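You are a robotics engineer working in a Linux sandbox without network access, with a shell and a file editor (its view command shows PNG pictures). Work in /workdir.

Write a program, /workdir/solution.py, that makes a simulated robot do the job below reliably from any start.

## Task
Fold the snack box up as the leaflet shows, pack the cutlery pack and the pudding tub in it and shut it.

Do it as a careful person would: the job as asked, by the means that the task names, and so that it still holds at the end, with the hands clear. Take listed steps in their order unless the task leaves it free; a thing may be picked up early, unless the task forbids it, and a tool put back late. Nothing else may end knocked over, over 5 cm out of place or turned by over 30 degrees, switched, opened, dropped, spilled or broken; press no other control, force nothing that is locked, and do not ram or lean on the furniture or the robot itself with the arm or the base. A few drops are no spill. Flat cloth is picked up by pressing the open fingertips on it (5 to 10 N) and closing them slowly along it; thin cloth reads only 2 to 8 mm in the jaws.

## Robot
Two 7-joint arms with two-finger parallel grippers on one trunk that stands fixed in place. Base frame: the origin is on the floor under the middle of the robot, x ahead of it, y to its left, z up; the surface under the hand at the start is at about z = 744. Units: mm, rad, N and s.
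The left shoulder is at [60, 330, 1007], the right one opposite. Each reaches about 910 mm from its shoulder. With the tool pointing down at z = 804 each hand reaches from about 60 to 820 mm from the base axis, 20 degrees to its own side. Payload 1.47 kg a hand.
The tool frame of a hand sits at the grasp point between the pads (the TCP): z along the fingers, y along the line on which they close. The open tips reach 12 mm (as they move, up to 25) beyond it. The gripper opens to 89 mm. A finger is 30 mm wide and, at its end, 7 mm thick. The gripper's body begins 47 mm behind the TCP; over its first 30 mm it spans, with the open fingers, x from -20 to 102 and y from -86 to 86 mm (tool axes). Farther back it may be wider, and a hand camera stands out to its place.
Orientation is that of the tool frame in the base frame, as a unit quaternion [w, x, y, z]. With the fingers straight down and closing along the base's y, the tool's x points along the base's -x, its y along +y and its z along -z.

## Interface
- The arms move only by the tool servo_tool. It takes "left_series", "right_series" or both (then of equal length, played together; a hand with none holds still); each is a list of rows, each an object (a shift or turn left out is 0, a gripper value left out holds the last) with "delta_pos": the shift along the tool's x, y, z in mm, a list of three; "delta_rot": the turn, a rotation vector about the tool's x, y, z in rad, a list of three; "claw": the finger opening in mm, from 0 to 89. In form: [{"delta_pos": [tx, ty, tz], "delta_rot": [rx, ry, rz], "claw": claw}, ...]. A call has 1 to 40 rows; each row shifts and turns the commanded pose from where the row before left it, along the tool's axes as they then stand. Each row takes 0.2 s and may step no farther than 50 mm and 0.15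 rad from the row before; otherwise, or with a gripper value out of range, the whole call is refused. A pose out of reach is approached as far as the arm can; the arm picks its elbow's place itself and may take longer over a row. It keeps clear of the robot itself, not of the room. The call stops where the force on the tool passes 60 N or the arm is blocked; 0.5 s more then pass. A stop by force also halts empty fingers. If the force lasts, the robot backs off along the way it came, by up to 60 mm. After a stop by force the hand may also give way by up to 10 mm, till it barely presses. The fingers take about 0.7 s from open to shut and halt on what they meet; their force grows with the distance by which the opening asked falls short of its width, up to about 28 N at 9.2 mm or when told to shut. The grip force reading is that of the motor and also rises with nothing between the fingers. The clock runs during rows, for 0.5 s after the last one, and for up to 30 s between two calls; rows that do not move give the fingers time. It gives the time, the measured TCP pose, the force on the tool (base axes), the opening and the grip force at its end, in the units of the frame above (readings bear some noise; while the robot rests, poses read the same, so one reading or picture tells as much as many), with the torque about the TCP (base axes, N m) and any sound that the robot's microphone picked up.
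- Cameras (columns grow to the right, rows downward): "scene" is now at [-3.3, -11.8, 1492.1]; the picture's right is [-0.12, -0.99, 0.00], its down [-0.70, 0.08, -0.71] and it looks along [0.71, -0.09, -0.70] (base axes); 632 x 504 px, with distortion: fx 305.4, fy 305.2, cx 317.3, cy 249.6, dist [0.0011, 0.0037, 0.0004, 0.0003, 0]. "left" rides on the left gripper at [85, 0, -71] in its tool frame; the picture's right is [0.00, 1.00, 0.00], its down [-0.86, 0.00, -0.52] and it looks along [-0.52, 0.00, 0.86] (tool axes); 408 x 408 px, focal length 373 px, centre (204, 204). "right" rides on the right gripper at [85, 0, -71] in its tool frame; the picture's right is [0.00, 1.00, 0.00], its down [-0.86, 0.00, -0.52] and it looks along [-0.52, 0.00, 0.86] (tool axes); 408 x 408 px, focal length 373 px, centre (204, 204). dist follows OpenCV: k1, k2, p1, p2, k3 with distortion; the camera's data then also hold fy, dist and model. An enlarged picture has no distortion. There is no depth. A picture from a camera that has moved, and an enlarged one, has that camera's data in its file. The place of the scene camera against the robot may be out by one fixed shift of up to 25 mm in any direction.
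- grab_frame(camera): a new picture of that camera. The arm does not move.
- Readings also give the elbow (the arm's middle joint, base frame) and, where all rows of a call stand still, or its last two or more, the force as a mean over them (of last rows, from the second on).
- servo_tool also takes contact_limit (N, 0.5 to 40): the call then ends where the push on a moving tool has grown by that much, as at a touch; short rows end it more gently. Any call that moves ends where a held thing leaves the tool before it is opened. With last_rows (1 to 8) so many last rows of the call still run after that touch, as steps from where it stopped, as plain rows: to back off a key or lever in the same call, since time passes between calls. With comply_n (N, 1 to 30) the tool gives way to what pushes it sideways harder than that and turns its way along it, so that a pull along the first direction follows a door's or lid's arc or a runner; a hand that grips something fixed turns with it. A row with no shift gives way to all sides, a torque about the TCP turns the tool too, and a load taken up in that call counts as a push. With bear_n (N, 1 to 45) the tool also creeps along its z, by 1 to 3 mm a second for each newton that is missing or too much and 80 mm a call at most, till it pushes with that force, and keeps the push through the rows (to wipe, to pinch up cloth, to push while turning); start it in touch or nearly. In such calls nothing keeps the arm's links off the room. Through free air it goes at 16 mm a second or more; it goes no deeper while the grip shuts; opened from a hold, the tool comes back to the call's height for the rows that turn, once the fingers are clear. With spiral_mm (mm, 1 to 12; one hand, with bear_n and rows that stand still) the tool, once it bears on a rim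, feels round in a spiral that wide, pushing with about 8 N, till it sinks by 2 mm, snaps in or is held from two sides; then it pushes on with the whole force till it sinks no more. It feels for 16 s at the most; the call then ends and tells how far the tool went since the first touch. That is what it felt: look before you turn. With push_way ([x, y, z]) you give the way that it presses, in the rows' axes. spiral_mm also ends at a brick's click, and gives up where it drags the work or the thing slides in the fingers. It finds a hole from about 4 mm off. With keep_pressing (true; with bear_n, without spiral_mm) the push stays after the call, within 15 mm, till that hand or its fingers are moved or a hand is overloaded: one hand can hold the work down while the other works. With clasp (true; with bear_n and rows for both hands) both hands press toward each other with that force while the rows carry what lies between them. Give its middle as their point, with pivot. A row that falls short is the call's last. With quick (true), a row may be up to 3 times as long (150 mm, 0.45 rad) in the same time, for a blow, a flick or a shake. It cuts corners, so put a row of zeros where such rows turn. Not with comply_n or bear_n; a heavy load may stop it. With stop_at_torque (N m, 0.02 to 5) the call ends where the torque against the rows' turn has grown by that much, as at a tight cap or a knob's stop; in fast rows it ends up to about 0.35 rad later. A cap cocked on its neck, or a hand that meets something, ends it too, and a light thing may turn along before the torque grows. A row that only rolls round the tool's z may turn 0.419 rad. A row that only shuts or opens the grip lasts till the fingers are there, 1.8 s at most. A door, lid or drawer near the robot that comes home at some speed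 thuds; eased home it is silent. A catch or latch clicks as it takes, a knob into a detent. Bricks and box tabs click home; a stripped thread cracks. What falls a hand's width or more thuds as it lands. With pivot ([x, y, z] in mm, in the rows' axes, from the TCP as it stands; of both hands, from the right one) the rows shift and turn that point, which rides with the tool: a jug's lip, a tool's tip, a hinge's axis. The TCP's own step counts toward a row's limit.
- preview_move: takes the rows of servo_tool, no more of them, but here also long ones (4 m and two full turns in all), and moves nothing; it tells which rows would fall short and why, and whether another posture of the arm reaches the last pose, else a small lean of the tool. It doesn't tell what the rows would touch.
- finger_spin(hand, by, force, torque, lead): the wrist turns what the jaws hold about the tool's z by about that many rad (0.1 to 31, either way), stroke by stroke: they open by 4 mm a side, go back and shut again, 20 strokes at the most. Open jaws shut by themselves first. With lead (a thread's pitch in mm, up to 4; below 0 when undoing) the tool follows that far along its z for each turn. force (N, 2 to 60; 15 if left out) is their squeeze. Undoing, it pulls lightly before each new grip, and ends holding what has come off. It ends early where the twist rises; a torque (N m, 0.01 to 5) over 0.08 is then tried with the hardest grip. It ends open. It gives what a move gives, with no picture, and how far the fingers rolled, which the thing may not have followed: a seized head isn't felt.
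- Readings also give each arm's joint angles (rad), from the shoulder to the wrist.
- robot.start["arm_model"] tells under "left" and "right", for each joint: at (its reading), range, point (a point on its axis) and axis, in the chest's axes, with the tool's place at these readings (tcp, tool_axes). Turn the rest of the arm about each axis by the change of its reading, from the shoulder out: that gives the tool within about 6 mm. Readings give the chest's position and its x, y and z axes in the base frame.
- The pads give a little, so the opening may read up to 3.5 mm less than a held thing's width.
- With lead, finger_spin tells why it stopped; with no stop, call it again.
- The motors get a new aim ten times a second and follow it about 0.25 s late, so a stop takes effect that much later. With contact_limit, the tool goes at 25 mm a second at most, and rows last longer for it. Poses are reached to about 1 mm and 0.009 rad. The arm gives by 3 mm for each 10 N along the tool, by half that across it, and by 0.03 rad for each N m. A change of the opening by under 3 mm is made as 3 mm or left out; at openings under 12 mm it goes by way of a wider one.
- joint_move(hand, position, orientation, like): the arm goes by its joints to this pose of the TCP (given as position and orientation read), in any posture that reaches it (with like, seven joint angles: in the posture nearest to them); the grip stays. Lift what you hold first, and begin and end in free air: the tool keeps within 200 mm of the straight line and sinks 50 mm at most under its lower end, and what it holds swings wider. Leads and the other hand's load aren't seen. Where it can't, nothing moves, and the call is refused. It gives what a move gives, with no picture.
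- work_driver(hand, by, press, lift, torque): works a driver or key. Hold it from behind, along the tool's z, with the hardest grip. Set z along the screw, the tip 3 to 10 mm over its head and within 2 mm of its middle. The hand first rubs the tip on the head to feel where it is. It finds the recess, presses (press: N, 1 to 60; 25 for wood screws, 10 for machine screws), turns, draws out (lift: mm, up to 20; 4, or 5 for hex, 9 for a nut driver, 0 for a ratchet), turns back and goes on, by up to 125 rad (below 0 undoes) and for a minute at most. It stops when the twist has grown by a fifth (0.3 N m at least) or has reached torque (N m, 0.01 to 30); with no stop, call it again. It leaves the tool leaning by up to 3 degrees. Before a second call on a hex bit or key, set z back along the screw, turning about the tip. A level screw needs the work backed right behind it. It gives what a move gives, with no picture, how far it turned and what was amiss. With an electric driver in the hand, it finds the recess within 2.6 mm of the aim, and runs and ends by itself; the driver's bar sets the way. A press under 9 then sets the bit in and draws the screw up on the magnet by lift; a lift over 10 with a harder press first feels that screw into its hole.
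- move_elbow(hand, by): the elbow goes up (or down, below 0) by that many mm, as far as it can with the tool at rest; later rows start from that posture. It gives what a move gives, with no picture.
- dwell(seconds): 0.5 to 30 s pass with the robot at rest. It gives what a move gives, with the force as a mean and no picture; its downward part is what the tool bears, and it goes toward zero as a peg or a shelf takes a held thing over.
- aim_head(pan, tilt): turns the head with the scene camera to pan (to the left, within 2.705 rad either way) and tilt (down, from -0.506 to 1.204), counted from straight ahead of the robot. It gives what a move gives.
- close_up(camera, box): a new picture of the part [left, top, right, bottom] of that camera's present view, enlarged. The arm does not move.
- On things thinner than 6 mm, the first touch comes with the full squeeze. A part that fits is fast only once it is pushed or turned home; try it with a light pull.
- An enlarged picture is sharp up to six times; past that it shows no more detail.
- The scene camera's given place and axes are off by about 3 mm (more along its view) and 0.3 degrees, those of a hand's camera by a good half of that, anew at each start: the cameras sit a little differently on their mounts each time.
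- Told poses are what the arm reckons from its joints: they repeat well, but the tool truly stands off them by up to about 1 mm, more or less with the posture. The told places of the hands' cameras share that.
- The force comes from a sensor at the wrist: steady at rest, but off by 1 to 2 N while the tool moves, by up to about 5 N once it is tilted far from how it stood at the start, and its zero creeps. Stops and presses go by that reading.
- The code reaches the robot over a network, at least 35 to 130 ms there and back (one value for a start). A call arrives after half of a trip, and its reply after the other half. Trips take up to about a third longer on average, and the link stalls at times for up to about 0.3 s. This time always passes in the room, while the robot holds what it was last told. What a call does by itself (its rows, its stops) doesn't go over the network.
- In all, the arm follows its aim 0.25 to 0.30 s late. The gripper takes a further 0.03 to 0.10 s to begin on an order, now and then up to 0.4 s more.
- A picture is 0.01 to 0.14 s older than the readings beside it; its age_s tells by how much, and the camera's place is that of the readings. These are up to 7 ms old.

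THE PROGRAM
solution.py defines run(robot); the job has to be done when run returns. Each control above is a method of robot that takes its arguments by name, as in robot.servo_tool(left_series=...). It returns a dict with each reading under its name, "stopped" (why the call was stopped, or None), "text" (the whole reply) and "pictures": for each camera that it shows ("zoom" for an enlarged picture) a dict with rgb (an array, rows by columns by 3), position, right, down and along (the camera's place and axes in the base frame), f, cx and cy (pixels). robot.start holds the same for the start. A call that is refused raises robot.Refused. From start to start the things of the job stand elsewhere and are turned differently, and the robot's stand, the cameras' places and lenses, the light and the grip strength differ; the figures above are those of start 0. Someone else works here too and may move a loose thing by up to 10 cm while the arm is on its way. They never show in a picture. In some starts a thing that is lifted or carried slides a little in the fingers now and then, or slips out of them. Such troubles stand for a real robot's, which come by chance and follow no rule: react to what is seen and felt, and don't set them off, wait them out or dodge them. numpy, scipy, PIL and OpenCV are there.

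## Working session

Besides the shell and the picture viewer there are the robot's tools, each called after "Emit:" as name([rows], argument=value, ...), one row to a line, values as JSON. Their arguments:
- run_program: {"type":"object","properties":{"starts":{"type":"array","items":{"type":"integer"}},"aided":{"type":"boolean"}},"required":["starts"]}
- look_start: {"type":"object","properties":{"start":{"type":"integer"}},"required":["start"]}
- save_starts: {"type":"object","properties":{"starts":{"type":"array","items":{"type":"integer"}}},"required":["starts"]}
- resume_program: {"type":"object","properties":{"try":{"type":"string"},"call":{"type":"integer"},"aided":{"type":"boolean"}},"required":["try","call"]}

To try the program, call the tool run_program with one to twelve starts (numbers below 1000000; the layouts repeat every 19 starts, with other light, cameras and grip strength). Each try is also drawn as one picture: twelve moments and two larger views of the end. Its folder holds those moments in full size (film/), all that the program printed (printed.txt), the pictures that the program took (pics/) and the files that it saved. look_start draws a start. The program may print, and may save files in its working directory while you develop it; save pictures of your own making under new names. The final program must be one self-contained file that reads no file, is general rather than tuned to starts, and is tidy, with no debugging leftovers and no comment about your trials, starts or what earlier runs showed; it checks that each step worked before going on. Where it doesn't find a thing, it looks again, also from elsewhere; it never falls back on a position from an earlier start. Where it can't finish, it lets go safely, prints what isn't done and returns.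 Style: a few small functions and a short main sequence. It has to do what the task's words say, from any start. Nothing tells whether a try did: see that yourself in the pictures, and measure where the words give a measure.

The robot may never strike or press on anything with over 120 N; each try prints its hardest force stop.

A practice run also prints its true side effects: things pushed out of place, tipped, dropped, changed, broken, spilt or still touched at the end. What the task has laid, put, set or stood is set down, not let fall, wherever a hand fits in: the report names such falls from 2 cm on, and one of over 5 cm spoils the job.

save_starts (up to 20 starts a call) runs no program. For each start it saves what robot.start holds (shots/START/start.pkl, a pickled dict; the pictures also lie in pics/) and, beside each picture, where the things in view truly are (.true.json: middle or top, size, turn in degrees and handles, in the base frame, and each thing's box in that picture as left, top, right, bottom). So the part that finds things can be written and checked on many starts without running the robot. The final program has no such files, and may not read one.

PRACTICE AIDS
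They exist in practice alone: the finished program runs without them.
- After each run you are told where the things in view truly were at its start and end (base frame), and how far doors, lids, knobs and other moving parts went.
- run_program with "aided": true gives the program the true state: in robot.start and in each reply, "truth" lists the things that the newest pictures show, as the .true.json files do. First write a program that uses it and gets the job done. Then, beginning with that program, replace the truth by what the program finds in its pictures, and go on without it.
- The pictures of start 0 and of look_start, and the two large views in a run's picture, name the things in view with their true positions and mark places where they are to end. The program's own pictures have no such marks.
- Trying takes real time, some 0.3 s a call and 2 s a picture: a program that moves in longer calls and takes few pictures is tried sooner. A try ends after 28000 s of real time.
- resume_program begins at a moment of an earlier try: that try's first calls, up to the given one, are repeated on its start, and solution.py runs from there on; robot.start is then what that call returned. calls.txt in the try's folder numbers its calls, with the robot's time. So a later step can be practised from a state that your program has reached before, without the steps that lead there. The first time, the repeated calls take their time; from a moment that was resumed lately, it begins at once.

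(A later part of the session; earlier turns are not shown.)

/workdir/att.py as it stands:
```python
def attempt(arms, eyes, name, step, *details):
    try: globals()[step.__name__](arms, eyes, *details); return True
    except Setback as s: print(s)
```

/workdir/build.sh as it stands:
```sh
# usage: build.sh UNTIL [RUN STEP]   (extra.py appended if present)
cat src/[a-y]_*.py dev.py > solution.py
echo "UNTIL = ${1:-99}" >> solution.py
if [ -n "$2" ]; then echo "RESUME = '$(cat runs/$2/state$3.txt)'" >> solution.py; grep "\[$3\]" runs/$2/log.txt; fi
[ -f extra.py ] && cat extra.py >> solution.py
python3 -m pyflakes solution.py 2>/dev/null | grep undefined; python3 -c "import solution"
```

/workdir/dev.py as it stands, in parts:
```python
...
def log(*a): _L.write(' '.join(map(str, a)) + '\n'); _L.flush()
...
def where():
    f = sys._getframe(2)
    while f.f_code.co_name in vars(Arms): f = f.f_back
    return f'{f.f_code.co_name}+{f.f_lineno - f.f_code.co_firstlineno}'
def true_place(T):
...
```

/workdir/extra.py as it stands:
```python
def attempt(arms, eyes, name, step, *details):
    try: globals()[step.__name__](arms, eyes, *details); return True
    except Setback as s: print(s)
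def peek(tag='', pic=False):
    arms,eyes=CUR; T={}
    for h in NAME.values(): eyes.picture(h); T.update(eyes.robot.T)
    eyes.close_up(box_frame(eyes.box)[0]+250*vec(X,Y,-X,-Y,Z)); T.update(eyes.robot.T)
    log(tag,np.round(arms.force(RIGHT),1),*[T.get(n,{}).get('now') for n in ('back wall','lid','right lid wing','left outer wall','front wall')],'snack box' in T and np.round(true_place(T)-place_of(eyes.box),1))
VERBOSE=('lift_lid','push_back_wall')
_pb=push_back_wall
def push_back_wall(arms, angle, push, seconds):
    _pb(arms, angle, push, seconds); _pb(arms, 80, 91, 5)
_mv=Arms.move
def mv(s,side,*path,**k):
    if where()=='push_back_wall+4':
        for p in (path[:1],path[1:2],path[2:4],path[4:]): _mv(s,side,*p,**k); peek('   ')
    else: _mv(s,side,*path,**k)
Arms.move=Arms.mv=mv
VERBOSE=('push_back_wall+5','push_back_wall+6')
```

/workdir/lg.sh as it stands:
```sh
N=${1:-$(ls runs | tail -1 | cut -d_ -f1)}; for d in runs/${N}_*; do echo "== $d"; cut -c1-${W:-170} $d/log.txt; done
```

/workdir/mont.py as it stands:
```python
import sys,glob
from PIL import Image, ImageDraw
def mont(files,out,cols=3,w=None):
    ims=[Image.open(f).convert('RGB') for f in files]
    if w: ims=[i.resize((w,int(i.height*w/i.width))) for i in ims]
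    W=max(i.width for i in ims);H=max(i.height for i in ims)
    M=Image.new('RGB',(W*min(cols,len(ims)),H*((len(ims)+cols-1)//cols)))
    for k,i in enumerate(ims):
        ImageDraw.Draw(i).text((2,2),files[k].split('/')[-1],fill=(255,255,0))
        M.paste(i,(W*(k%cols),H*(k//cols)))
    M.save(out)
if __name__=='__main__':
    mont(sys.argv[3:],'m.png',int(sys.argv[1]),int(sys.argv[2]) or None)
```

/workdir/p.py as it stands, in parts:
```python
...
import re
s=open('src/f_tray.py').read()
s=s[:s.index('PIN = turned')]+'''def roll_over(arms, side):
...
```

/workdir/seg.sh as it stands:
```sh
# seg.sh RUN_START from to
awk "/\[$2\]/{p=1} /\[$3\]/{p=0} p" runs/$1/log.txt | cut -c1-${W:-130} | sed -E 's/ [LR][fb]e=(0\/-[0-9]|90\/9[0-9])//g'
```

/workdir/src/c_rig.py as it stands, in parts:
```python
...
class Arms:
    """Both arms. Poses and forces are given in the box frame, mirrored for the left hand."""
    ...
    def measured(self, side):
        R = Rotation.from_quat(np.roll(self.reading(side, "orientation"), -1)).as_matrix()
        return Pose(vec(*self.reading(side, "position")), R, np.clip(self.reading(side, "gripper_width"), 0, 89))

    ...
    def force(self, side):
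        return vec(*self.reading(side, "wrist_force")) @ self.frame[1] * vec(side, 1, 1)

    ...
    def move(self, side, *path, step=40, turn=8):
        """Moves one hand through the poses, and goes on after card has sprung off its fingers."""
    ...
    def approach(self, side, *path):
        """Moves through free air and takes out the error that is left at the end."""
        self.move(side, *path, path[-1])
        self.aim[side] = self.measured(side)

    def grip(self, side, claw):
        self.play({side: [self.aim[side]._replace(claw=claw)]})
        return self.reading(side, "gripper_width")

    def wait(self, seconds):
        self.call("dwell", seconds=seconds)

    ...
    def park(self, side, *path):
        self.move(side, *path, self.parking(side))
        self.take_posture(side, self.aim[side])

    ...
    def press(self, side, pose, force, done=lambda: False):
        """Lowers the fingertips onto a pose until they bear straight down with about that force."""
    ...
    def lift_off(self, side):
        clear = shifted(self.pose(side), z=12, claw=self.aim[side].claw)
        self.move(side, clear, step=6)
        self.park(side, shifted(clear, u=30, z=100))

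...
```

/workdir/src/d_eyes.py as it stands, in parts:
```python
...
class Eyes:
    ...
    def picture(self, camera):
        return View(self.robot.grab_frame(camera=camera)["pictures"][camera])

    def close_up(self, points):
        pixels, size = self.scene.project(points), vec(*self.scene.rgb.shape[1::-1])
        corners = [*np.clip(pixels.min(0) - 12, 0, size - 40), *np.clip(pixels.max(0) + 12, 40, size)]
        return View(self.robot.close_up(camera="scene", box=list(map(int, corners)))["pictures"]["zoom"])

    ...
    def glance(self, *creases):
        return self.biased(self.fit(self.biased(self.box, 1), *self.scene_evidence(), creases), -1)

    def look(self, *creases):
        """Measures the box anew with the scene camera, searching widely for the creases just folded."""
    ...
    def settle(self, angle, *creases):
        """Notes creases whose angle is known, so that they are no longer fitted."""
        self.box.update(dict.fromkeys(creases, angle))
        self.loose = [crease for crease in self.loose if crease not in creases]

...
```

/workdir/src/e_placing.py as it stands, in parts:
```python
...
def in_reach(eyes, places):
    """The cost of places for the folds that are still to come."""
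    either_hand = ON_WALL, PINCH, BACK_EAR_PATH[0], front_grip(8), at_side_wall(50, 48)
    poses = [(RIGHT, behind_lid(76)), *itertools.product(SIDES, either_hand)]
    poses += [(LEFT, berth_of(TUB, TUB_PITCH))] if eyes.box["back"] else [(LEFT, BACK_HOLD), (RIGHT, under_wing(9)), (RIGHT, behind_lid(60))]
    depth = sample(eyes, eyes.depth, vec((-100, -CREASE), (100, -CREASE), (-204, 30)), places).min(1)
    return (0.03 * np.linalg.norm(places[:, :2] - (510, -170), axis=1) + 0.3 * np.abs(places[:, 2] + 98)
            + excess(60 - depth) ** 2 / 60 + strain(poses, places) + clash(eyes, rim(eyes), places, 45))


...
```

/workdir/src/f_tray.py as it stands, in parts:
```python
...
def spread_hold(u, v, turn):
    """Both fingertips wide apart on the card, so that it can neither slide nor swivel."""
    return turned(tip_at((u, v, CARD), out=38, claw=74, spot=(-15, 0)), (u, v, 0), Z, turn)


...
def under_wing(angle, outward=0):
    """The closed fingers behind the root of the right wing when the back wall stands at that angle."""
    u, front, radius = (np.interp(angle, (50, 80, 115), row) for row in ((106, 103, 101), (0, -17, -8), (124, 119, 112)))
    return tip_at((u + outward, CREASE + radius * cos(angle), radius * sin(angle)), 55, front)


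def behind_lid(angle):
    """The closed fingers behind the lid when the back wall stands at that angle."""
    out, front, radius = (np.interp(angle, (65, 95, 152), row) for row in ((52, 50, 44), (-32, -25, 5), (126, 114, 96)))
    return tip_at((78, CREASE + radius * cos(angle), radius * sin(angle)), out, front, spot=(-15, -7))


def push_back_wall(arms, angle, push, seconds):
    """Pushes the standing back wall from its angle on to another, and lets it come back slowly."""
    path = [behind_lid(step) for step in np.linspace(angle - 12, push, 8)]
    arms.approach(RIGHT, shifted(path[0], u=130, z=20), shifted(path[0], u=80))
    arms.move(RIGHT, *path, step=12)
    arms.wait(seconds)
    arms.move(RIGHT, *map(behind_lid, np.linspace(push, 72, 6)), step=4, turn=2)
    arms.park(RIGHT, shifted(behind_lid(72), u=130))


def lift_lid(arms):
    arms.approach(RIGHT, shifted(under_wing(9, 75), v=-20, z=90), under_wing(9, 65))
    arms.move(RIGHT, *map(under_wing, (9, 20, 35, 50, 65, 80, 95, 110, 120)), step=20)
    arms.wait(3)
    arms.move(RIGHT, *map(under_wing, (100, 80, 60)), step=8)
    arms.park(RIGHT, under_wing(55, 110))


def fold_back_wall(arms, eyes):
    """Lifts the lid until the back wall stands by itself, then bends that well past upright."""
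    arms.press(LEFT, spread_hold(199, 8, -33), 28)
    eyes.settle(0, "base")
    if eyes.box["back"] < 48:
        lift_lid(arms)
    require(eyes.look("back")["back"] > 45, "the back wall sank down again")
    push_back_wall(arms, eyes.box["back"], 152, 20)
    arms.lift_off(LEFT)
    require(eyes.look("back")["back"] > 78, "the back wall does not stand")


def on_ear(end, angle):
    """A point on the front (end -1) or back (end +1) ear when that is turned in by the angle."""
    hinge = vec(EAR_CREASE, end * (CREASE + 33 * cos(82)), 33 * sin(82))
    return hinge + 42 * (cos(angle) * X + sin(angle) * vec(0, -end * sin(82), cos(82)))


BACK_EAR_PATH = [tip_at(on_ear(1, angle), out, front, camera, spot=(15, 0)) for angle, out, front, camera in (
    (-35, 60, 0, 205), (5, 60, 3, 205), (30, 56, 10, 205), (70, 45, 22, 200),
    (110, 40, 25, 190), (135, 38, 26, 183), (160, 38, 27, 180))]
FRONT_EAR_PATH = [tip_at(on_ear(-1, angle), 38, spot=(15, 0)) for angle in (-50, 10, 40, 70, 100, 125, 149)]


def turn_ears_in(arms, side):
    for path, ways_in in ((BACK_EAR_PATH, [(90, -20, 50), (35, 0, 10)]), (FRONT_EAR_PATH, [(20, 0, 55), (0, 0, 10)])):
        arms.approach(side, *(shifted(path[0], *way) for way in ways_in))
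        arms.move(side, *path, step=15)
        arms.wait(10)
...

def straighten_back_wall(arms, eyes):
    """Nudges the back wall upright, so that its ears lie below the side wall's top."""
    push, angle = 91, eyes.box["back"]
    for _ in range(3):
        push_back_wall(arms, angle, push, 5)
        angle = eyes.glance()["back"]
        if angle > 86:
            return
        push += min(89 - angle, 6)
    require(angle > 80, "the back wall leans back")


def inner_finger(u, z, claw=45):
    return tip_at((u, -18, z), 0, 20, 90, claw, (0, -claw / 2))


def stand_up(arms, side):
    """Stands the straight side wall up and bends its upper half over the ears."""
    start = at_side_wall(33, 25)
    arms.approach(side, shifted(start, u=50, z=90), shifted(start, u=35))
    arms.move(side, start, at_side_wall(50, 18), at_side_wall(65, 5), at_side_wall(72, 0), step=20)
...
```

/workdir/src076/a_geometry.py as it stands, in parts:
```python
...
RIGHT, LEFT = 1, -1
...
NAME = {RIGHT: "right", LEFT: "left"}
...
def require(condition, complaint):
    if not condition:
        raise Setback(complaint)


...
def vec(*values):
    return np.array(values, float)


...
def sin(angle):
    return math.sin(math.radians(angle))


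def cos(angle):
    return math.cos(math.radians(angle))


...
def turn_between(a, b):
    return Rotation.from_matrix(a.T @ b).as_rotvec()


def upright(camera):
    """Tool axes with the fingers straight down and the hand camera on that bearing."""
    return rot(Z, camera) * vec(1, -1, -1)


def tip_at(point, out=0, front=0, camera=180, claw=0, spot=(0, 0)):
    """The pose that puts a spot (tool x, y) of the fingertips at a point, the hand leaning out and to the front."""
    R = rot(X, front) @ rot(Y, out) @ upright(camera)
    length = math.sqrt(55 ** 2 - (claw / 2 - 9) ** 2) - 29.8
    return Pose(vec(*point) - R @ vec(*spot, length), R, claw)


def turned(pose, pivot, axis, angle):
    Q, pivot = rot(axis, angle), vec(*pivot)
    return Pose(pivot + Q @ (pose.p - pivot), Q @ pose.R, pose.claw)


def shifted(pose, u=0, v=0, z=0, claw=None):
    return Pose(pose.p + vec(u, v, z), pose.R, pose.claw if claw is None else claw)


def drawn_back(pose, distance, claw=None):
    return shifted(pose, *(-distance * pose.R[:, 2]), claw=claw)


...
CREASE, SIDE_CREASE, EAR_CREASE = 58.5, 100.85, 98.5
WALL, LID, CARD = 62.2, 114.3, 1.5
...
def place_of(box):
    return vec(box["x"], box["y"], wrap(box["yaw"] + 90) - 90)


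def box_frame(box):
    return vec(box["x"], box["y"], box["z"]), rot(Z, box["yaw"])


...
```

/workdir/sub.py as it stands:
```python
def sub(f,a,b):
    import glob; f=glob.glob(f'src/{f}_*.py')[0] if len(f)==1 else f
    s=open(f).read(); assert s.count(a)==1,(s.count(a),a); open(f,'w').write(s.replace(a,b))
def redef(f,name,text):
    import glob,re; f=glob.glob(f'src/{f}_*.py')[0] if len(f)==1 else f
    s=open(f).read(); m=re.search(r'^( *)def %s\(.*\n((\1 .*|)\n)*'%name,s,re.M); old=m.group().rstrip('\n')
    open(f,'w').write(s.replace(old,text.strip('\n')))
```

```bash
cd /workdir && python3 - <<'E'
from sub import *
import re
s=open('src/f_tray.py').read()
a=s.index('def push_back_wall'); b=s.index('def on_ear')
s=s[:a]+'''def fold_back_wall(arms, eyes):
    """Lifts the lid by its wing until the back wall stands by itself, then bends that well past upright."""
    arms.press(LEFT, spread_hold(199, 8, -33), 25)
    eyes.settle(0, "base")
    arms.approach(RIGHT, shifted(under_wing(9, 75), v=-20, z=90), under_wing(9, 65))
    arms.move(RIGHT, *map(under_wing, (9, 20, 35, 50, 65, 80, 95, 110, 120, 100)), step=20)
    arms.move(RIGHT, under_wing(80), under_wing(58), step=8)
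    arms.move(RIGHT, *map(behind_lid, (62, 80, 95, 110, 125, 140, 153)), step=15)
    arms.wait(20)
    arms.move(RIGHT, *map(behind_lid, (140, 125, 110, 100)), step=15)
    arms.move(RIGHT, behind_lid(78), step=4, turn=2)
    arms.park(RIGHT, under_wing(64), under_wing(64, 100))
    arms.lift_off(LEFT)
    require(eyes.look("back")["back"] > 80, "the back wall does not stand")


'''+s[b:]
open('src/f_tray.py','w').write(s)
redef('f','straighten_back_wall','''
def straighten_back_wall(arms, eyes):
    """Nudges the back wall upright by the lid's corner, so that its ears lie below the side wall's top."""
    def rear_pad(angle, gap=0):
        return tip_at((85, CREASE + 148 * cos(angle) + gap, 148 * sin(angle)), 60, -12, claw=64, spot=(-15, 32))

    push, angle = 91, eyes.box["back"]
    for _ in range(3):
        start, end = rear_pad(angle, 36), rear_pad(88, 32)
        arms.approach(RIGHT, shifted(start, u=110, z=50), shifted(start, u=40, z=25))
        arms.move(RIGHT, start, *map(rear_pad, np.linspace(angle, push, 4)), step=8)
        arms.wait(5)
        arms.move(RIGHT, end, step=4)
        arms.park(RIGHT, shifted(end, u=110, z=50))
        angle = eyes.glance()["back"]
        if angle > 86:
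            return
        push += min(89 - angle, 6)
    require(angle > 80, "the back wall leans back")
''')
sub('f','(-32, -25, 5)','(-27, -25, 5)')
sub('e',', (RIGHT, behind_lid(60)',', (RIGHT, behind_lid(62)')
E
cat att.py - > extra.py <<'E'
def peek(tag='', pic=False):
    arms,eyes=CUR; T={}
    for h in NAME.values(): eyes.picture(h); T.update(eyes.robot.T)
    eyes.close_up(box_frame(eyes.box)[0]+250*vec(X,Y,-X,-Y,Z)); T.update(eyes.robot.T)
    log(tag,np.round(arms.force(RIGHT),1),*[T.get(n,{}).get('now') for n in ('back wall','lid','right lid wing','left outer wall','front wall')],'snack box' in T and np.round(true_place(T)-place_of(eyes.box),1))
_mv=Arms.move
def mv(s,side,*path,**k):
    if where()=='fold_back_wall+7':
        for p in path: _mv(s,side,p,**k); peek('   ')
    else: _mv(s,side,*path,**k)
Arms.move=Arms.mv=mv
VERBOSE=('fold_back_wall+6','fold_back_wall+10','fold_back_wall+12')
E
sh build.sh 6 098_start19 6
```

```text
#103 t=221 [6] raise the back wall
```

Emit:
resume_program(try="098_start19", call=103, aided=true)

```text
start 19: the program ran to its end; ended at 297 s after 69 calls; force stops 0; side effects: none; picture: runs/111_start19/film.png
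truly, at the start (base frame, mm): snack box middle [567.0, -161.0, 745.0], turned -94.0 degrees; cutlery pack middle [766.0, 165.0, 762.0], turned -161.0 degrees; snack box inside top [571.0, -162.0, 746.0], turned -94.0 degrees; pudding tub middle [685.0, 54.0, 772.0], turned 111.0 degrees; snack box right front ear middle [469.0, -279.0, 746.0], turned to -0.0 degrees (shut 90.0, open 0.0); snack box front wall middle [478.0, -154.0, 746.0], turned to -0.0 degrees (shut 90.0, open 0.0); snack box right outer wall middle [556.0, -293.0, 745.0], turned to 0.0 degrees (shut 90.0, open 0.0); snack box right wall top middle [554.0, -326.0, 746.0], turned to -0.0 degrees (shut 90.0, open 0.0); snack box left inner wall middle [582.0, 36.0, 745.0], turned to 0.0 degrees (shut 90.0, open 0.0); snack box left front ear middle [489.0, -31.0, 746.0], turned to -0.0 degrees (shut 90.0, open 0.0); snack box right inner wall middle [551.0, -359.0, 746.0], turned to -0.0 degrees (shut 90.0, open 0.0); snack box left wall top middle [580.0, 3.0, 745.0], turned to -0.1 degrees (shut 90.0, open 0.0); snack box left outer wall middle [577.0, -30.0, 745.0], turned to -0.0 degrees (shut 90.0, open 0.0); snack box right back ear middle [645.0, -292.0, 745.0], turned to 0.0 degrees (shut 90.0, open 0.0); snack box back wall middle [656.0, -168.0, 745.0], turned to 0.1 degrees (shut 90.0, open 0.0); snack box left back ear middle [664.0, -44.0, 745.0], turned to 0.0 degrees (shut 90.0, open 0.0)
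truly, at the end (base frame, mm): snack box middle [546.0, -203.0, 745.0], turned -95.0 degrees; cutlery pack middle [740.0, 140.0, 761.0], turned -155.0 degrees; snack box inside top [550.0, -203.0, 746.0], turned -95.0 degrees; pudding tub middle [672.0, 20.0, 770.0], turned 117.0 degrees; snack box right lid wing middle [588.0, -322.0, 866.0], turned to 9.7 degrees (shut 90.0, open 0.0); snack box left lid wing middle [611.0, -92.0, 866.0], turned to -0.2 degrees (shut 90.0, open 0.0); snack box left inner wall middle [562.0, -6.0, 750.0], turned to 2.9 degrees (shut 90.0, open 0.0); snack box right inner wall middle [530.0, -400.0, 746.0], turned to 0.2 degrees (shut 90.0, open 0.0); snack box left wall top middle [559.0, -38.0, 747.0], turned to 1.7 degrees (shut 90.0, open 0.0); snack box right wall top middle [532.0, -368.0, 745.0], turned to 0.2 degrees (shut 90.0, open 0.0); snack box right front ear middle [466.0, -321.0, 773.0], turned to -1.5 degrees (shut 90.0, open 0.0); snack box left front ear middle [487.0, -73.0, 773.0], turned to -1.0 degrees (shut 90.0, open 0.0); snack box right back ear middle [595.0, -332.0, 775.0], turned to -1.1 degrees (shut 90.0, open 0.0); snack box left back ear middle [616.0, -84.0, 775.0], turned to -1.1 degrees (shut 90.0, open 0.0); snack box right outer wall middle [535.0, -335.0, 745.0], turned to 0.0 degrees (shut 90.0, open 0.0); snack box left outer wall middle [557.0, -71.0, 746.0], turned to 1.4 degrees (shut 90.0, open 0.0)
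truly, parts that move: snack box right front ear turns from 90 (shut) to 0 (open) degrees: -0 at the start, -1.5 to -0 on the way, -1.5 at the end; snack box front wall turns from 90 (shut) to 0 (open) degrees: -0 at the start, -0 to 73.4 on the way, 69 at the end; snack box right outer wall turns from 90 (shut) to 0 (open) degrees: 0 at the start, -1.6 to 0.7 on the way, 0 at the end; snack box right wall top turns from 90 (shut) to 0 (open) degrees: -0 at the start, -0.1 to 0.2 on the way, 0.2 at the end; snack box left inner wall turns from 90 (shut) to 0 (open) degrees: 0 at the start, 0 to 9 on the way, 2.9 at the end; snack box left front ear turns from 90 (shut) to 0 (open) degrees: -0 at the start, -1 to -0 on the way, -1 at the end; snack box right inner wall turns from 90 (shut) to 0 (open) degrees: -0 at the start, -0 to 0.2 on the way, 0.2 at the end; snack box left wall top turns from 90 (shut) to 0 (open) degrees: -0.1 at the start, -1.8 to 7.8 on the way, 1.7 at the end
```

```bash
cd /workdir && sh lg.sh
```

```text
== runs/111_start19
#103 t=0 [6] raise the back wall
#112 +6 r@105.7,122.8,104.5 w0.0/21N [1.8 0.1 1. ] 69.3 1.7 3.8 0.1 None [-1.4 -1.2 -0.7]
    [3.5 0.1 1.7] 55.7 1.3 32.7 1.8 None [1.3 1.4 0. ]
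    [2.5 0.1 0.8] 76.6 0.8 28.3 1.8 None [1.1 1.4 0. ]
    [0.9 0.2 0.3] 93.5 1.6 13.8 -0.0 None [ 0.3 -1.4  0.1]
    [1.  0.2 0.7] 108.5 2.1 13.8 -0.0 None [ 0.1 -1.4  0.1]
    [0.3 0.5 0.6] 123.6 2.8 13.8 -0.0 None [ 0.1 -1.4  0.1]
    [1.  1.  1.2] 138.6 4.7 13.8 -0.0 73.4 [-0.4 -1.4 -0.1]
    [0.5 0.2 6.4] None 20.3 6.3 -0.0 70.2 [-0.1 -1.4  0.1]
#146 +10 r@68.7,95.0,125.6 w0.0/21N [ 0.5 -0.6  0.2] 89.0 7.2 9.7 -0.0 None [-0.5 -1.4  0.3]
  stop#152 fold_back_wall+12 stopped in row 5 (left hand): the held thing left the tool; the commanded pose is now the 
#152 +12 l@189.8,20.7,20.2 w73.5/0N [0.2 0.1 0. ] 87.9 7.0 9.7 1.4 69.0 [-0.7 -1.7  0.1]
#156 +12 r@289.9,-39.5,200.0 w30.0/0N [ 0.3 -0.2  0.2] 87.9 7.0 9.7 1.4 69.0 [-0.7 -1.7  0.1]
#160 +12 l@190.1,21.8,24.3 w73.5/0N [0.2 0.1 0.4] 87.9 7.0 9.7 1.4 69.0 [-0.7 -1.7  0.1]
#164 +12 l@290.1,-40.8,199.7 w30.0/0N [ 0.6 -0.1  0. ] None None 9.7 1.4 None [-0.4 -1.6  0.4]
#168 +12 [0.5 0.  0.1] None None 9.7 1.4 None [-0.4 -1.6  0.4]
  box 546 -203 -95.0 err -0.4 -0.4 -0.4 z0.2 back=93 Rw=0/10
END #172 t=296
```

```bash
cd /workdir && python3 - <<'E'
from sub import *
s=open('src/f_tray.py').read()
a=s.index('def behind_lid'); b=s.index('def on_ear')
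s=s[:a]+'''def lift_lid(arms):
    arms.approach(RIGHT, shifted(under_wing(9, 75), v=-20, z=90), under_wing(9, 65))
    arms.move(RIGHT, *map(under_wing, (9, 20, 35, 50, 65, 80, 95, 110, 118)), step=20)
    arms.wait(3)
    arms.move(RIGHT, under_wing(100), under_wing(80), under_wing(62, 8), step=8)
    arms.park(RIGHT, under_wing(55, 110))


def lid_grip(angle):
    """The jaws on the lid's corner, across the right wing, when the back wall stands at that angle."""
    return turned(tip_at((79, CREASE, 150), 63, spot=(-15, 0)), (0, CREASE, CARD), X, angle - 90)


def fold_back_wall(arms, eyes):
    """Lifts the lid until the back wall stands by itself, then bends that well past upright."""
    arms.press(LEFT, spread_hold(199, 8, -33), 22)
    eyes.settle(0, "base")
    if eyes.box["back"] < 55:
        lift_lid(arms)
    angle = eyes.look("back")["back"]
    require(angle > 50, "the back wall sank down again")
    start = shifted(lid_grip(angle), claw=64)
    arms.approach(RIGHT, shifted(start, u=90, v=-10, z=25), drawn_back(start, 50))
    arms.move(RIGHT, start, shifted(lid_grip(angle + 5), claw=30), step=15)
    require(0.8 < arms.grip(RIGHT, 0) < 6, "the lid is not in the jaws")
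    swing = [lid_grip(step) for step in range(92, 147, 9)]
    arms.move(RIGHT, *swing, step=15)
    arms.wait(20)
    arms.move(RIGHT, *swing[::-1], step=15)
    arms.move(RIGHT, *(shifted(lid_grip(90), claw=claw) for claw in range(14, 57, 6)))
    arms.park(RIGHT, drawn_back(lid_grip(90), 90, claw=56))
    arms.lift_off(LEFT)
    require(eyes.look("back")["back"] > 80, "the back wall does not stand")


'''+s[b:]
open('src/f_tray.py','w').write(s)
E
grep -n "behind_lid" src/*; python3 - <<'E'
from sub import *
sub('e','behind_lid(76)','lid_grip(80)')
sub('e','behind_lid(62)','lid_grip(62)')
E
sed -i "s/^VERBOSE.*/VERBOSE=tuple('fold_back_wall+%d'%k for k in range(10,18))/; /^Arms.move=/d" extra.py; sh build.sh 6 098_start19 6
```

```text
src/e_placing.py:98:    poses = [(RIGHT, behind_lid(76)), *itertools.product(SIDES, either_hand)]
src/e_placing.py:99:    poses += [(LEFT, berth_of(TUB, TUB_PITCH))] if eyes.box["back"] else [(LEFT, BACK_HOLD), (RIGHT, under_wing(9)), (RIGHT, behind_lid(62))]
#103 t=221 [6] raise the back wall
```

Emit:
resume_program(try="098_start19", call=103, aided=true)

```text
start 19: the program ran to its end; ended at 311 s after 52 calls; force stops 0; side effects: none; picture: runs/112_start19/film.png
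truly, at the start (base frame, mm): snack box middle [567.0, -161.0, 745.0], turned -94.0 degrees; cutlery pack middle [766.0, 165.0, 762.0], turned -161.0 degrees; snack box inside top [571.0, -162.0, 746.0], turned -94.0 degrees; pudding tub middle [685.0, 54.0, 772.0], turned 111.0 degrees; snack box right front ear middle [469.0, -279.0, 746.0], turned to -0.0 degrees (shut 90.0, open 0.0); snack box front wall middle [478.0, -154.0, 746.0], turned to -0.0 degrees (shut 90.0, open 0.0); snack box right outer wall middle [556.0, -293.0, 745.0], turned to 0.0 degrees (shut 90.0, open 0.0); snack box right wall top middle [554.0, -326.0, 746.0], turned to -0.0 degrees (shut 90.0, open 0.0); snack box left inner wall middle [582.0, 36.0, 745.0], turned to 0.0 degrees (shut 90.0, open 0.0); snack box left front ear middle [489.0, -31.0, 746.0], turned to -0.0 degrees (shut 90.0, open 0.0); snack box right inner wall middle [551.0, -359.0, 746.0], turned to -0.0 degrees (shut 90.0, open 0.0); snack box left wall top middle [580.0, 3.0, 745.0], turned to -0.1 degrees (shut 90.0, open 0.0); snack box left outer wall middle [577.0, -30.0, 745.0], turned to -0.0 degrees (shut 90.0, open 0.0); snack box right back ear middle [645.0, -292.0, 745.0], turned to 0.0 degrees (shut 90.0, open 0.0); snack box back wall middle [656.0, -168.0, 745.0], turned to 0.1 degrees (shut 90.0, open 0.0); snack box left back ear middle [664.0, -44.0, 745.0], turned to 0.0 degrees (shut 90.0, open 0.0)
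truly, at the end (base frame, mm): snack box middle [544.0, -202.0, 746.0], turned -96.0 degrees; cutlery pack middle [739.0, 139.0, 761.0], turned -154.0 degrees; snack box inside top [548.0, -202.0, 747.0], turned -96.0 degrees; pudding tub middle [672.0, 19.0, 770.0], turned 117.0 degrees; snack box left lid wing middle [630.0, -94.0, 866.0], turned to 0.2 degrees (shut 90.0, open 0.0); snack box right lid wing middle [608.0, -325.0, 865.0], turned to -0.3 degrees (shut 90.0, open 0.0); snack box left inner wall middle [563.0, -5.0, 751.0], turned to 2.5 degrees (shut 90.0, open 0.0); snack box right inner wall middle [525.0, -399.0, 745.0], turned to -0.0 degrees (shut 90.0, open 0.0); snack box left wall top middle [560.0, -38.0, 748.0], turned to 0.9 degrees (shut 90.0, open 0.0); snack box left front ear middle [488.0, -72.0, 774.0], turned to -1.0 degrees (shut 90.0, open 0.0); snack box right wall top middle [528.0, -367.0, 745.0], turned to -0.0 degrees (shut 90.0, open 0.0); snack box right front ear middle [464.0, -319.0, 773.0], turned to -1.0 degrees (shut 90.0, open 0.0); snack box left outer wall middle [557.0, -71.0, 747.0], turned to 1.7 degrees (shut 90.0, open 0.0); snack box left back ear middle [619.0, -84.0, 775.0], turned to -1.1 degrees (shut 90.0, open 0.0); snack box right back ear middle [595.0, -332.0, 774.0], turned to -1.2 degrees (shut 90.0, open 0.0); snack box right outer wall middle [531.0, -333.0, 745.0], turned to 0.2 degrees (shut 90.0, open 0.0)
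truly, parts that move: snack box right front ear turns from 90 (shut) to 0 (open) degrees: -0 at the start, -1 to -0 on the way, -1 at the end; snack box front wall turns from 90 (shut) to 0 (open) degrees: -0 at the start, -0 to 71.3 on the way, 71.3 at the end; snack box right outer wall turns from 90 (shut) to 0 (open) degrees: 0 at the start, 0 to 0.8 on the way, 0.2 at the end; snack box right wall top turns from 90 (shut) to 0 (open) degrees: -0 at the start, -0 to -0 on the way, -0 at the end; snack box left inner wall turns from 90 (shut) to 0 (open) degrees: 0 at the start, 0 to 6.2 on the way, 2.5 at the end; snack box left front ear turns from 90 (shut) to 0 (open) degrees: -0 at the start, -1 to -0 on the way, -1 at the end; snack box right inner wall turns from 90 (shut) to 0 (open) degrees: -0 at the start, -0 to -0 on the way, -0 at the end; snack box left wall top turns from 90 (shut) to 0 (open) degrees: -0.1 at the start, -1.8 to 2.5 on the way, 0.9 at the end
```

```bash
cd /workdir && sh lg.sh
```

```text
== runs/112_start19
#103 t=0 [6] raise the back wall
  box 545 -204 -95.4 err 0.1 -1.3 0.1 z-2.8 front=84/71 back=68/69 Li=0/4
#118 +10 r@72.6,105.1,156.0 w30.0/0N [ 0.2 -0.4 -0.3] 69.0 1.1 1.5 -0.0 None [ 0.2  1.4 -0.1]
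#122 +11 r@72.7,104.6,156.5 w2.1/23N [ 0.7 -0.   0.1] 69.3 0.9 -0.4 -0.1 None [ 0.2  1.4 -0.1]
#126 +13 r@73.4,-74.1,93.5 w2.1/22N [1.1 2.4 2.8] None 2.5 -1.0 -3.4 71.3 [-1.1  1.7 -0.3]
#130 +14 [2.  1.4 1.8] None 1.0 -1.0 -2.8 71.3 [-2.1  1.7 -0.3]
#134 +15 r@72.4,52.6,162.9 w2.1/23N [ 1.9 -0.9  0. ] 89.1 0.6 -0.3 -0.2 None [-1.2  1.5 -0.3]
#138 +16 r@74.5,58.0,164.8 w56.1/0N [ 1.2 -0.3  0.6] 84.9 0.6 -0.3 -0.0 None [-1.2  1.5 -0.3]
#142 +17 r@290.7,-39.9,199.5 w30.0/0N [0.7 0.1 0.2] 84.6 0.6 -0.3 -0.0 71.3 [-1.1  1.3 -0.1]
#146 +17 [ 0.4  0.1 -0.1] 84.6 0.6 -0.3 -0.0 71.3 [-1.1  1.3 -0.1]
  stop#150 fold_back_wall+18 stopped in row 5 (left hand): the held thing left the tool; the commanded pose is now the 
  box 544 -202 -95.8 err 0.1 0.1 -0.1 z-0.8 back=82
END #155 t=310
```

```bash
cd /workdir && sed -i 's/tip_at((79, CREASE, 150), 63/tip_at((79, CREASE, 160), 66/; s/range(92, 147, 9)/range(92, 153, 10)/' src/f_tray.py && sh build.sh 6 098_start19 6
```

```text
#103 t=221 [6] raise the back wall
```

Emit:
resume_program(try="098_start19", call=103, aided=true)

```text
start 19: the program ran to its end; ended at 314 s after 52 calls; force stops 0; side effects: none; picture: runs/113_start19/film.png
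truly, at the start (base frame, mm): snack box middle [567.0, -161.0, 745.0], turned -94.0 degrees; cutlery pack middle [766.0, 165.0, 762.0], turned -161.0 degrees; snack box inside top [571.0, -162.0, 746.0], turned -94.0 degrees; pudding tub middle [685.0, 54.0, 772.0], turned 111.0 degrees; snack box right front ear middle [469.0, -279.0, 746.0], turned to -0.0 degrees (shut 90.0, open 0.0); snack box front wall middle [478.0, -154.0, 746.0], turned to -0.0 degrees (shut 90.0, open 0.0); snack box right outer wall middle [556.0, -293.0, 745.0], turned to 0.0 degrees (shut 90.0, open 0.0); snack box right wall top middle [554.0, -326.0, 746.0], turned to -0.0 degrees (shut 90.0, open 0.0); snack box left inner wall middle [582.0, 36.0, 745.0], turned to 0.0 degrees (shut 90.0, open 0.0); snack box left front ear middle [489.0, -31.0, 746.0], turned to -0.0 degrees (shut 90.0, open 0.0); snack box right inner wall middle [551.0, -359.0, 746.0], turned to -0.0 degrees (shut 90.0, open 0.0); snack box left wall top middle [580.0, 3.0, 745.0], turned to -0.1 degrees (shut 90.0, open 0.0); snack box left outer wall middle [577.0, -30.0, 745.0], turned to -0.0 degrees (shut 90.0, open 0.0); snack box right back ear middle [645.0, -292.0, 745.0], turned to 0.0 degrees (shut 90.0, open 0.0); snack box back wall middle [656.0, -168.0, 745.0], turned to 0.1 degrees (shut 90.0, open 0.0); snack box left back ear middle [664.0, -44.0, 745.0], turned to 0.0 degrees (shut 90.0, open 0.0)
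truly, at the end (base frame, mm): snack box middle [543.0, -202.0, 745.0], turned -96.0 degrees; cutlery pack middle [740.0, 140.0, 761.0], turned -154.0 degrees; snack box inside top [547.0, -202.0, 746.0], turned -96.0 degrees; pudding tub middle [673.0, 20.0, 770.0], turned 117.0 degrees; snack box left lid wing middle [618.0, -93.0, 866.0], turned to 0.2 degrees (shut 90.0, open 0.0); snack box right lid wing middle [596.0, -324.0, 866.0], turned to -0.1 degrees (shut 90.0, open 0.0); snack box left inner wall middle [562.0, -5.0, 750.0], turned to 3.0 degrees (shut 90.0, open 0.0); snack box right inner wall middle [524.0, -399.0, 745.0], turned to -0.0 degrees (shut 90.0, open 0.0); snack box left wall top middle [559.0, -38.0, 747.0], turned to 1.6 degrees (shut 90.0, open 0.0); snack box left front ear middle [487.0, -72.0, 773.0], turned to -1.0 degrees (shut 90.0, open 0.0); snack box right wall top middle [527.0, -367.0, 746.0], turned to -0.1 degrees (shut 90.0, open 0.0); snack box right front ear middle [463.0, -319.0, 773.0], turned to -1.0 degrees (shut 90.0, open 0.0); snack box left back ear middle [617.0, -85.0, 775.0], turned to -6.5 degrees (shut 90.0, open 0.0); snack box left outer wall middle [555.0, -71.0, 746.0], turned to 1.4 degrees (shut 90.0, open 0.0); snack box right back ear middle [594.0, -332.0, 775.0], turned to -6.5 degrees (shut 90.0, open 0.0); snack box right outer wall middle [530.0, -333.0, 745.0], turned to 0.1 degrees (shut 90.0, open 0.0)
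truly, parts that move: snack box right front ear turns from 90 (shut) to 0 (open) degrees: -0 at the start, -1 to -0 on the way, -1 at the end; snack box front wall turns from 90 (shut) to 0 (open) degrees: -0 at the start, -0 to 72.7 on the way, 72.7 at the end; snack box right outer wall turns from 90 (shut) to 0 (open) degrees: 0 at the start, -1 to 0.7 on the way, 0.1 at the end; snack box right wall top turns from 90 (shut) to 0 (open) degrees: -0 at the start, -0.1 to -0 on the way, -0.1 at the end; snack box left inner wall turns from 90 (shut) to 0 (open) degrees: 0 at the start, 0 to 7.7 on the way, 3 at the end; snack box left front ear turns from 90 (shut) to 0 (open) degrees: -0 at the start, -1 to -0 on the way, -1 at the end; snack box right inner wall turns from 90 (shut) to 0 (open) degrees: -0 at the start, -0 to -0 on the way, -0 at the end; snack box left wall top turns from 90 (shut) to 0 (open) degrees: -0.1 at the start, -1.9 to 3.3 on the way, 1.6 at the end
```

```bash
cd /workdir && sh lg.sh; sh seg.sh 098_start36 7 14
```

```text
== runs/113_start19
#103 t=0 [6] raise the back wall
  box 544 -203 -95.7 err 0.4 -1.3 0.1 z-2.8 front=84/73 back=68/69 Li=0/4
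#118 +10 r@73.5,109.0,166.8 w30.0/0N [ 1.  -0.4 -0.2] 68.8 1.1 1.5 -0.0 None [-0.4  1.6  0.1]
#122 +11 r@73.6,108.7,166.9 w2.1/22N [ 0.7 -0.5  0.3] 68.7 1.3 0.1 -0.0 None [-0.4  1.6  0.1]
#126 +13 r@74.2,-91.9,83.7 w2.3/22N [2.8 2.6 3.9] None 9.5 -0.1 -1.3 72.7 [-1.3  1.4  0. ]
#130 +14 [3.2 1.8 2.1] None 5.4 -0.1 -0.0 72.7 [-2.3  1.4  0. ]
#134 +15 r@72.4,52.2,173.4 w2.1/22N [-0.3 -0.6 -0.4] 91.1 0.9 -0.1 -0.6 None [-1.5  1.  -0.1]
#138 +16 r@75.6,58.7,176.0 w55.6/0N [ 1.2 -0.3  0.2] 87.9 0.9 -0.1 -0.1 None [-1.5  1.  -0.1]
#142 +17 r@291.0,-40.1,199.4 w29.6/0N [-0.2 -0.2  0.2] 87.9 0.9 -0.1 -0.0 72.7 [-1.3  0.8  0.1]
#146 +17 [ 0.1  0.1 -0.2] 87.9 0.9 -0.1 -0.0 72.7 [-1.3  0.8  0.1]
  stop#150 fold_back_wall+18 stopped in row 5 (left hand): the held thing left the tool; the commanded pose is now the 
  box 543 -202 -95.7 err 0.2 0.4 -0.3 z0.2 back=87 Rbe=0/-6 Lbe=0/-6
END #155 t=314
#168 t=342 [7] slide the blank in front of the robot
  route to [ 556. -265.  -95.] 11 [ 70. -70.] 0
  box 557 -265 -95.2 err 0.2 -1.6 -0.1 z-0.1 back=86
#176 t=358 [8] turn the left ears in
  box 557 -265 -94.9 err 0.0 -2.2 0.2 z-0.1 back=73 Lo=45/44 Lbe=82/89 Lw=0/38
#199 t=445 [9] turn the right ears in
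  box 556 -265 -95.1 err -1.0 -2.3 0.0 z-0.1 back=66 Ro=44/43 Rbe=90/88 Lo=44/44 Lw=0/38
#222 t=531 [10] lock the right wall
  back 88.1 88.0
  heard#251 lock_tabs+13 CC [4, 0]
  box 556 -264 -94.9 err -0.3 -1.7 -0.1 z-0.1 back=88 Lo=45/44 Lw=0/38
#258 t=608 [11] lock the left wall
  heard#281 lock_tabs+13 CC [1, 5]
  box 555 -264 -95.3 err 0.7 -1.7 -0.4 z-0.1 back=89 Lw=0/64
#289 t=662 [12] pack the cutlery pack
  in box None [-324.  175.   16.] -25
  box 554 -264 -94.8 err 0.2 -2.4 0.1 z-0.1 back=89/89 Lw=0/64
!! the cutlery pack is caught on the way in.
  box 562 -356 -102.5 err 0.1 -1.1 -0.0 z-0.1 back=89/89 Lw=0/79
  in box None [-436.  107.   16.] -16
!! a finger landed on the cutlery pack.
  box 562 -356 -102.5 err 0.3 -1.2 -0.2 z-0.1 back=89 Lw=0/79
  in box None [-435.  107.   16.] -16
!! a finger landed on the cutlery pack.
GAVE UP
```

```bash
cd /workdir && cat att.py - > extra.py <<'E'
def pk(tag,side=LEFT):
    arms,eyes=CUR
    eyes.close_up(box_frame(eyes.box)[0]+vec(20,100,60)+170*vec(X,Y,-X,-Y,Z)); T=eyes.robot.T
    log(tag,np.round(arms.measured(side).p-arms.aim[side].p),np.round(np.degrees(np.linalg.norm(turn_between(arms.measured(side).R,arms.aim[side].R)))),np.round(arms.force(side),1),*[T.get(n,{}).get('now') for n in ('back wall','lid','left lid wing','left back ear','left front ear','front wall')])
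def turn_ears_in(arms, side):
    pk('tilted')
    for path, ways_in in ((BACK_EAR_PATH, [(90, -20, 50), (35, 0, 10)]), (FRONT_EAR_PATH, [(20, 0, 55), (0, 0, 10)])):
        arms.approach(side, *(shifted(path[0], *way) for way in ways_in)); pk('in')
        for k,p in enumerate(path): arms.move(side, p, step=15); pk(k)
        arms.wait(10)
        arms.move(side, *path[5:2:-1], step=15); pk('back')
        arms.move(side, shifted(path[3], u=30, z=55), step=15); pk('out')
E
sh build.sh 8 098_start36 8
```

```text
#176 t=358 [8] turn the left ears in
```

Emit:
resume_program(try="098_start36", call=176, aided=true)

```text
start 36: the program ran to its end; ended at 455 s after 58 calls; force stops 0; side effects: none; picture: runs/114_start36/film.png
truly, at the start (base frame, mm): snack box middle [595.0, -288.0, 747.0], turned -127.0 degrees; cutlery pack middle [758.0, 41.0, 762.0], turned 59.0 degrees; snack box inside top [598.0, -291.0, 748.0], turned -127.0 degrees; pudding tub middle [747.0, 178.0, 772.0], turned -29.0 degrees; snack box front wall middle [523.0, -235.0, 747.0], turned to 0.0 degrees (shut 90.0, open 0.0); snack box right front ear middle [450.0, -335.0, 747.0], turned to -0.0 degrees (shut 90.0, open 0.0); snack box right outer wall middle [516.0, -394.0, 747.0], turned to -0.0 degrees (shut 90.0, open 0.0); snack box left front ear middle [598.0, -136.0, 747.0], turned to -0.0 degrees (shut 90.0, open 0.0); snack box right wall top middle [496.0, -421.0, 747.0], turned to 0.0 degrees (shut 90.0, open 0.0); snack box right inner wall middle [476.0, -447.0, 747.0], turned to 0.0 degrees (shut 90.0, open 0.0); white kitchen board middle [739.0, 91.0, 750.0], turned -29.0 degrees; snack box left outer wall middle [673.0, -182.0, 747.0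], turned to -0.0 degrees (shut 90.0, open 0.0); snack box right back ear middle [591.0, -440.0, 747.0], turned to 0.0 degrees (shut 90.0, open 0.0); snack box back wall middle [666.0, -342.0, 747.0], turned to -0.0 degrees (shut 90.0, open 0.0); snack box left wall top middle [693.0, -156.0, 747.0], turned to 0.0 degrees (shut 90.0, open 0.0); snack box left inner wall middle [713.0, -129.0, 747.0], turned to 0.0 degrees (shut 90.0, open 0.0)
truly, at the end (base frame, mm): snack box middle [558.0, -264.0, 747.0], turned -95.0 degrees; cutlery pack middle [759.0, 43.0, 762.0], turned 60.0 degrees; snack box inside top [562.0, -265.0, 748.0], turned -95.0 degrees; pudding tub middle [747.0, 180.0, 772.0], turned -28.0 degrees; snack box left inner wall middle [574.0, -95.0, 815.0], turned to 1.4 degrees (shut 90.0, open 0.0); snack box left wall top middle [572.0, -118.0, 792.0], turned to 1.3 degrees (shut 90.0, open 0.0); snack box right inner wall middle [540.0, -462.0, 749.0], turned to 1.2 degrees (shut 90.0, open 0.0); snack box left lid wing middle [675.0, -159.0, 857.0], turned to 0.5 degrees (shut 90.0, open 0.0); snack box right lid wing middle [654.0, -390.0, 858.0], turned to 1.4 degrees (shut 90.0, open 0.0); snack box right front ear middle [486.0, -383.0, 776.0], turned to -0.8 degrees (shut 90.0, open 0.0); snack box right wall top middle [543.0, -429.0, 747.0], turned to 1.2 degrees (shut 90.0, open 0.0); snack box left outer wall middle [569.0, -142.0, 768.0], turned to 44.0 degrees (shut 90.0, open 0.0); snack box left front ear middle [532.0, -166.0, 778.0], turned to 96.9 degrees (shut 90.0, open 0.0); snack box right outer wall middle [546.0, -396.0, 747.0], turned to 0.4 degrees (shut 90.0, open 0.0); snack box right back ear middle [619.0, -395.0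, 773.0], turned to -4.5 degrees (shut 90.0, open 0.0); snack box left back ear middle [614.0, -173.0, 784.0], turned to 95.0 degrees (shut 90.0, open 0.0)
truly, parts that move: snack box front wall turns from 90 (shut) to 0 (open) degrees: 0 at the start, 0 to 143.3 on the way, 85.4 at the end; snack box right front ear turns from 90 (shut) to 0 (open) degrees: -0 at the start, -11 to -0 on the way, -0.8 at the end; snack box right outer wall turns from 90 (shut) to 0 (open) degrees: -0 at the start, -0 to 1.8 on the way, 0.4 at the end; snack box left front ear turns from 90 (shut) to 0 (open) degrees: -0 at the start, -11 to 162.1 on the way, 96.9 at the end; snack box right wall top turns from 90 (shut) to 0 (open) degrees: 0 at the start, 0 to 7.2 on the way, 1.2 at the end; snack box right inner wall turns from 90 (shut) to 0 (open) degrees: 0 at the start, 0 to 6.2 on the way, 1.2 at the end; snack box left outer wall turns from 90 (shut) to 0 (open) degrees: -0 at the start, -0.9 to 81.1 on the way, 44 at the end; snack box right back ear turns from 90 (shut) to 0 (open) degrees: 0 at the start, -17.2 to 0 on the way, -4.5 at the end
```

```bash
cd /workdir && sh lg.sh; python3 mont.py 5 260 $(ls $(ls -d runs/* | tail -1)/pics/*zoom.png | tail -22 | head -15)
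```

```text
== runs/114_start36
#176 t=0 [8] turn the left ears in
tilted [0. 0. 0.] 0.0 [ 0.4  0.1 -0.5] 83.8 0.9 None None -1.0 81.9
in [0. 0. 0.] 0.0 [ 0.4 -0.2 -0.7] 83.8 None 0.5 -6.1 None 81.9
0 [-0. -1.  0.] 0.0 [ 0.1  0.1 -0.9] 83.8 None 0.5 -6.1 None 81.9
1 [ 0. -0. -0.] 0.0 [ 0.2  0.2 -0.7] 85.0 None 0.5 10.7 -1.0 82.0
2 [ 1. -0.  0.] 0.0 [ 0.6  0.7 -0.8] 88.6 None 0.5 30.5 -1.0 82.8
3 [ 0. -1.  0.] 0.0 [ 0.4  0.6 -0.7] 88.6 None 0.5 70.8 -1.0 81.9
4 [1. 0. 1.] 0.0 [ 0.8 -0.3 -0. ] 85.1 0.9 0.5 115.7 -1.0 81.9
5 [ 1. -0.  1.] 0.0 [ 0.5 -0.1 -0.1] 79.5 0.9 0.5 138.9 -1.0 81.9
6 [1. 0. 0.] 0.0 [ 0.8 -1.  -0.5] 65.4 0.9 0.5 157.8 -1.0 81.8
back [-0. -0.  0.] 0.0 [ 0.  -0.  -0.7] 65.4 None 0.5 95.4 -1.0 81.9
out [1. 0. 1.] 0.0 [ 0.1 -0.2 -0.7] 65.4 None 0.5 95.4 -1.0 81.9
in [0. 0. 0.] 0.0 [ 0.2  0.1 -0.8] 65.4 None None 95.4 -1.0 81.9
0 [-0. -0.  0.] 0.0 [ 0.4  0.4 -0.3] 65.4 None None 95.4 -1.0 81.9
1 [1. 0. 0.] 0.0 [ 0.6 -0.3 -0.7] 65.5 None None 95.4 17.2 81.9
2 [1. 0. 0.] 0.0 [ 0.4 -0.7 -0.9] 65.5 None None 95.4 44.7 81.9
3 [1. 1. 0.] 0.0 [ 0.6  0.  -0.7] 65.5 None 0.5 95.4 72.1 81.9
4 [1. 0. 1.] 0.0 [ 0.8  0.3 -0.6] 65.5 None 0.5 95.4 103.0 81.8
5 [-0. -0.  0.] 0.0 [ 0.6  0.7 -0.7] 65.5 None 0.5 95.4 133.0 81.8
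6 [1. 0. 1.] 0.0 [ 0.8  1.2 -0.1] 65.5 None None 95.4 162.1 81.8
back [0. 0. 1.] 0.0 [ 0.6  0.2 -0.9] 65.5 None 0.5 95.4 97.3 81.7
out [0. 1. 1.] 0.0 [ 0.3  0.1 -0.6] 65.5 None 0.5 95.4 97.3 81.7
  box 558 -265 -95.2 err 0.2 -0.9 -0.1 z-0.1 back=68 Rbe=0/-4 Lo=45/44 Lfe=90/97 Lbe=92/95
END #234 t=455
```

View /workdir/m.png

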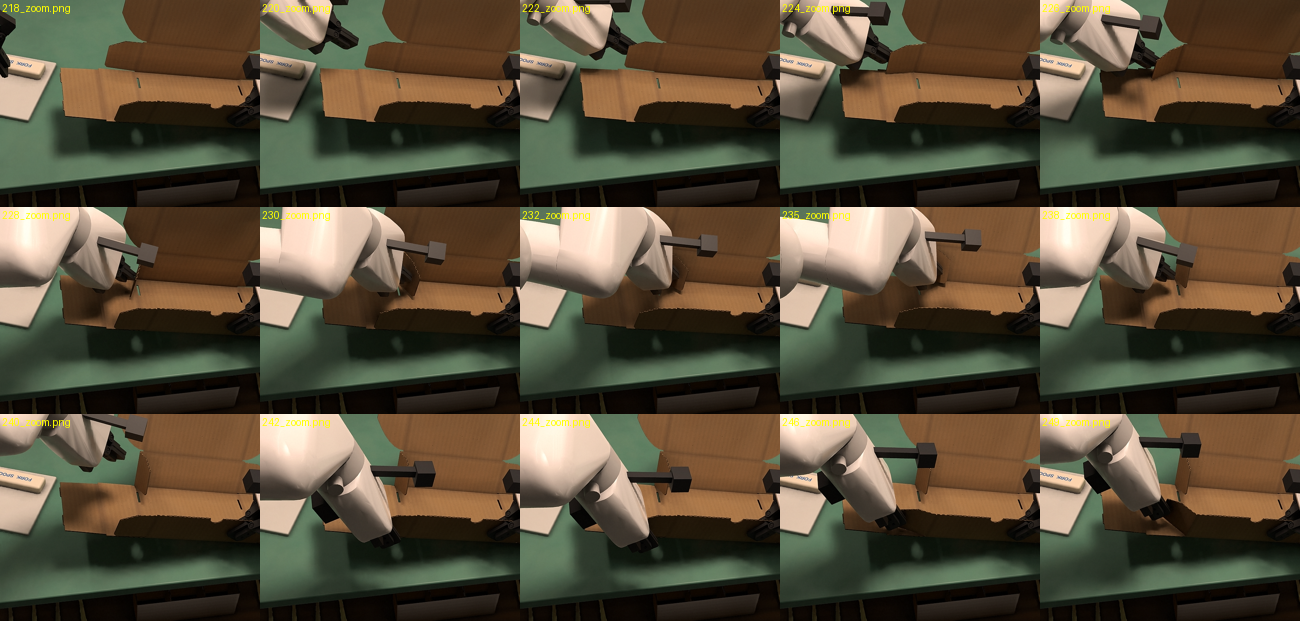

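```bash
cd /workdir && cat col.py | head -60
```

```text
import json,glob,pickle,numpy as np,cv2
def load(s):
    T={}
    for f in glob.glob(f'shots/{s}/pics/*.true.json'):
        for t in json.load(open(f))['things']: T[t['name']]=t
    return T,pickle.load(open(f'shots/{s}/start.pkl','rb'))
if __name__=='__main__':
  M=[]
  for s in range(38):
    T,st=load(s); c=st['pictures']['scene']
    if s in(0,24,28): print({k:(np.round(v,3).tolist() if k not in('rgb','model') else getattr(v,'shape',v)) for k,v in c.items()})
    im=cv2.GaussianBlur(c['rgb'].astype(np.float32),(0,0),1)+4
    H,W=im.shape[:2]; y,x=np.mgrid[:H,:W]
    d=np.array(c['along'])+((x-c['cx'])/c['f'])[...,None]*c['right']+((y-c['cy'])/c['f'])[...,None]*c['down']
    P=c['position']+d*((743-c['position'][2])/d[...,2:]); m=np.linalg.norm(P[...,:2]-T['snack box']['centre'][:2]-np.array([100,0]),axis=2)<450
    m&=im.sum(2)>90
    a=np.log(im[...,0]/im[...,1])[m]; b=np.log(im[...,2]/im[...,1])[m]
    h=np.histogram2d(-b,a,bins=150,range=[[-.5,1.3],[-.9,.9]])[0]; t=np.zeros((150,150,3),np.uint8)
    for k in range(3): t[...,k]=np.clip(np.histogram2d(-b,a,bins=150,range=[[-.5,1.3],[-.9,.9]],weights=(im[...,k]/im.max(2))[m])[0]/(h+1e-6)*np.minimum(1,np.log1p(h)/5)*255,0,255)
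    t[42,::4]=90; t[::4,75]=90; t[0]=t[:,0]=128; cv2.putText(t,str(s),(3,145),0,.4,(255,255,255)); M.append(t)
  M+=[M[0]*0]*2
  cv2.imwrite('m.png',np.vstack([np.hstack(M[i:i+10]) for i in range(0,40,10)])[...,::-1])
  print([ (round(load(s)[1]['pictures']['scene']['f']),round(load(s)[1]['pictures']['scene'].get('dist',[0])[0],3)) for s in range(38)], [round(load(s)[1]['pictures']['left']['f']) for s in range(10)])
```

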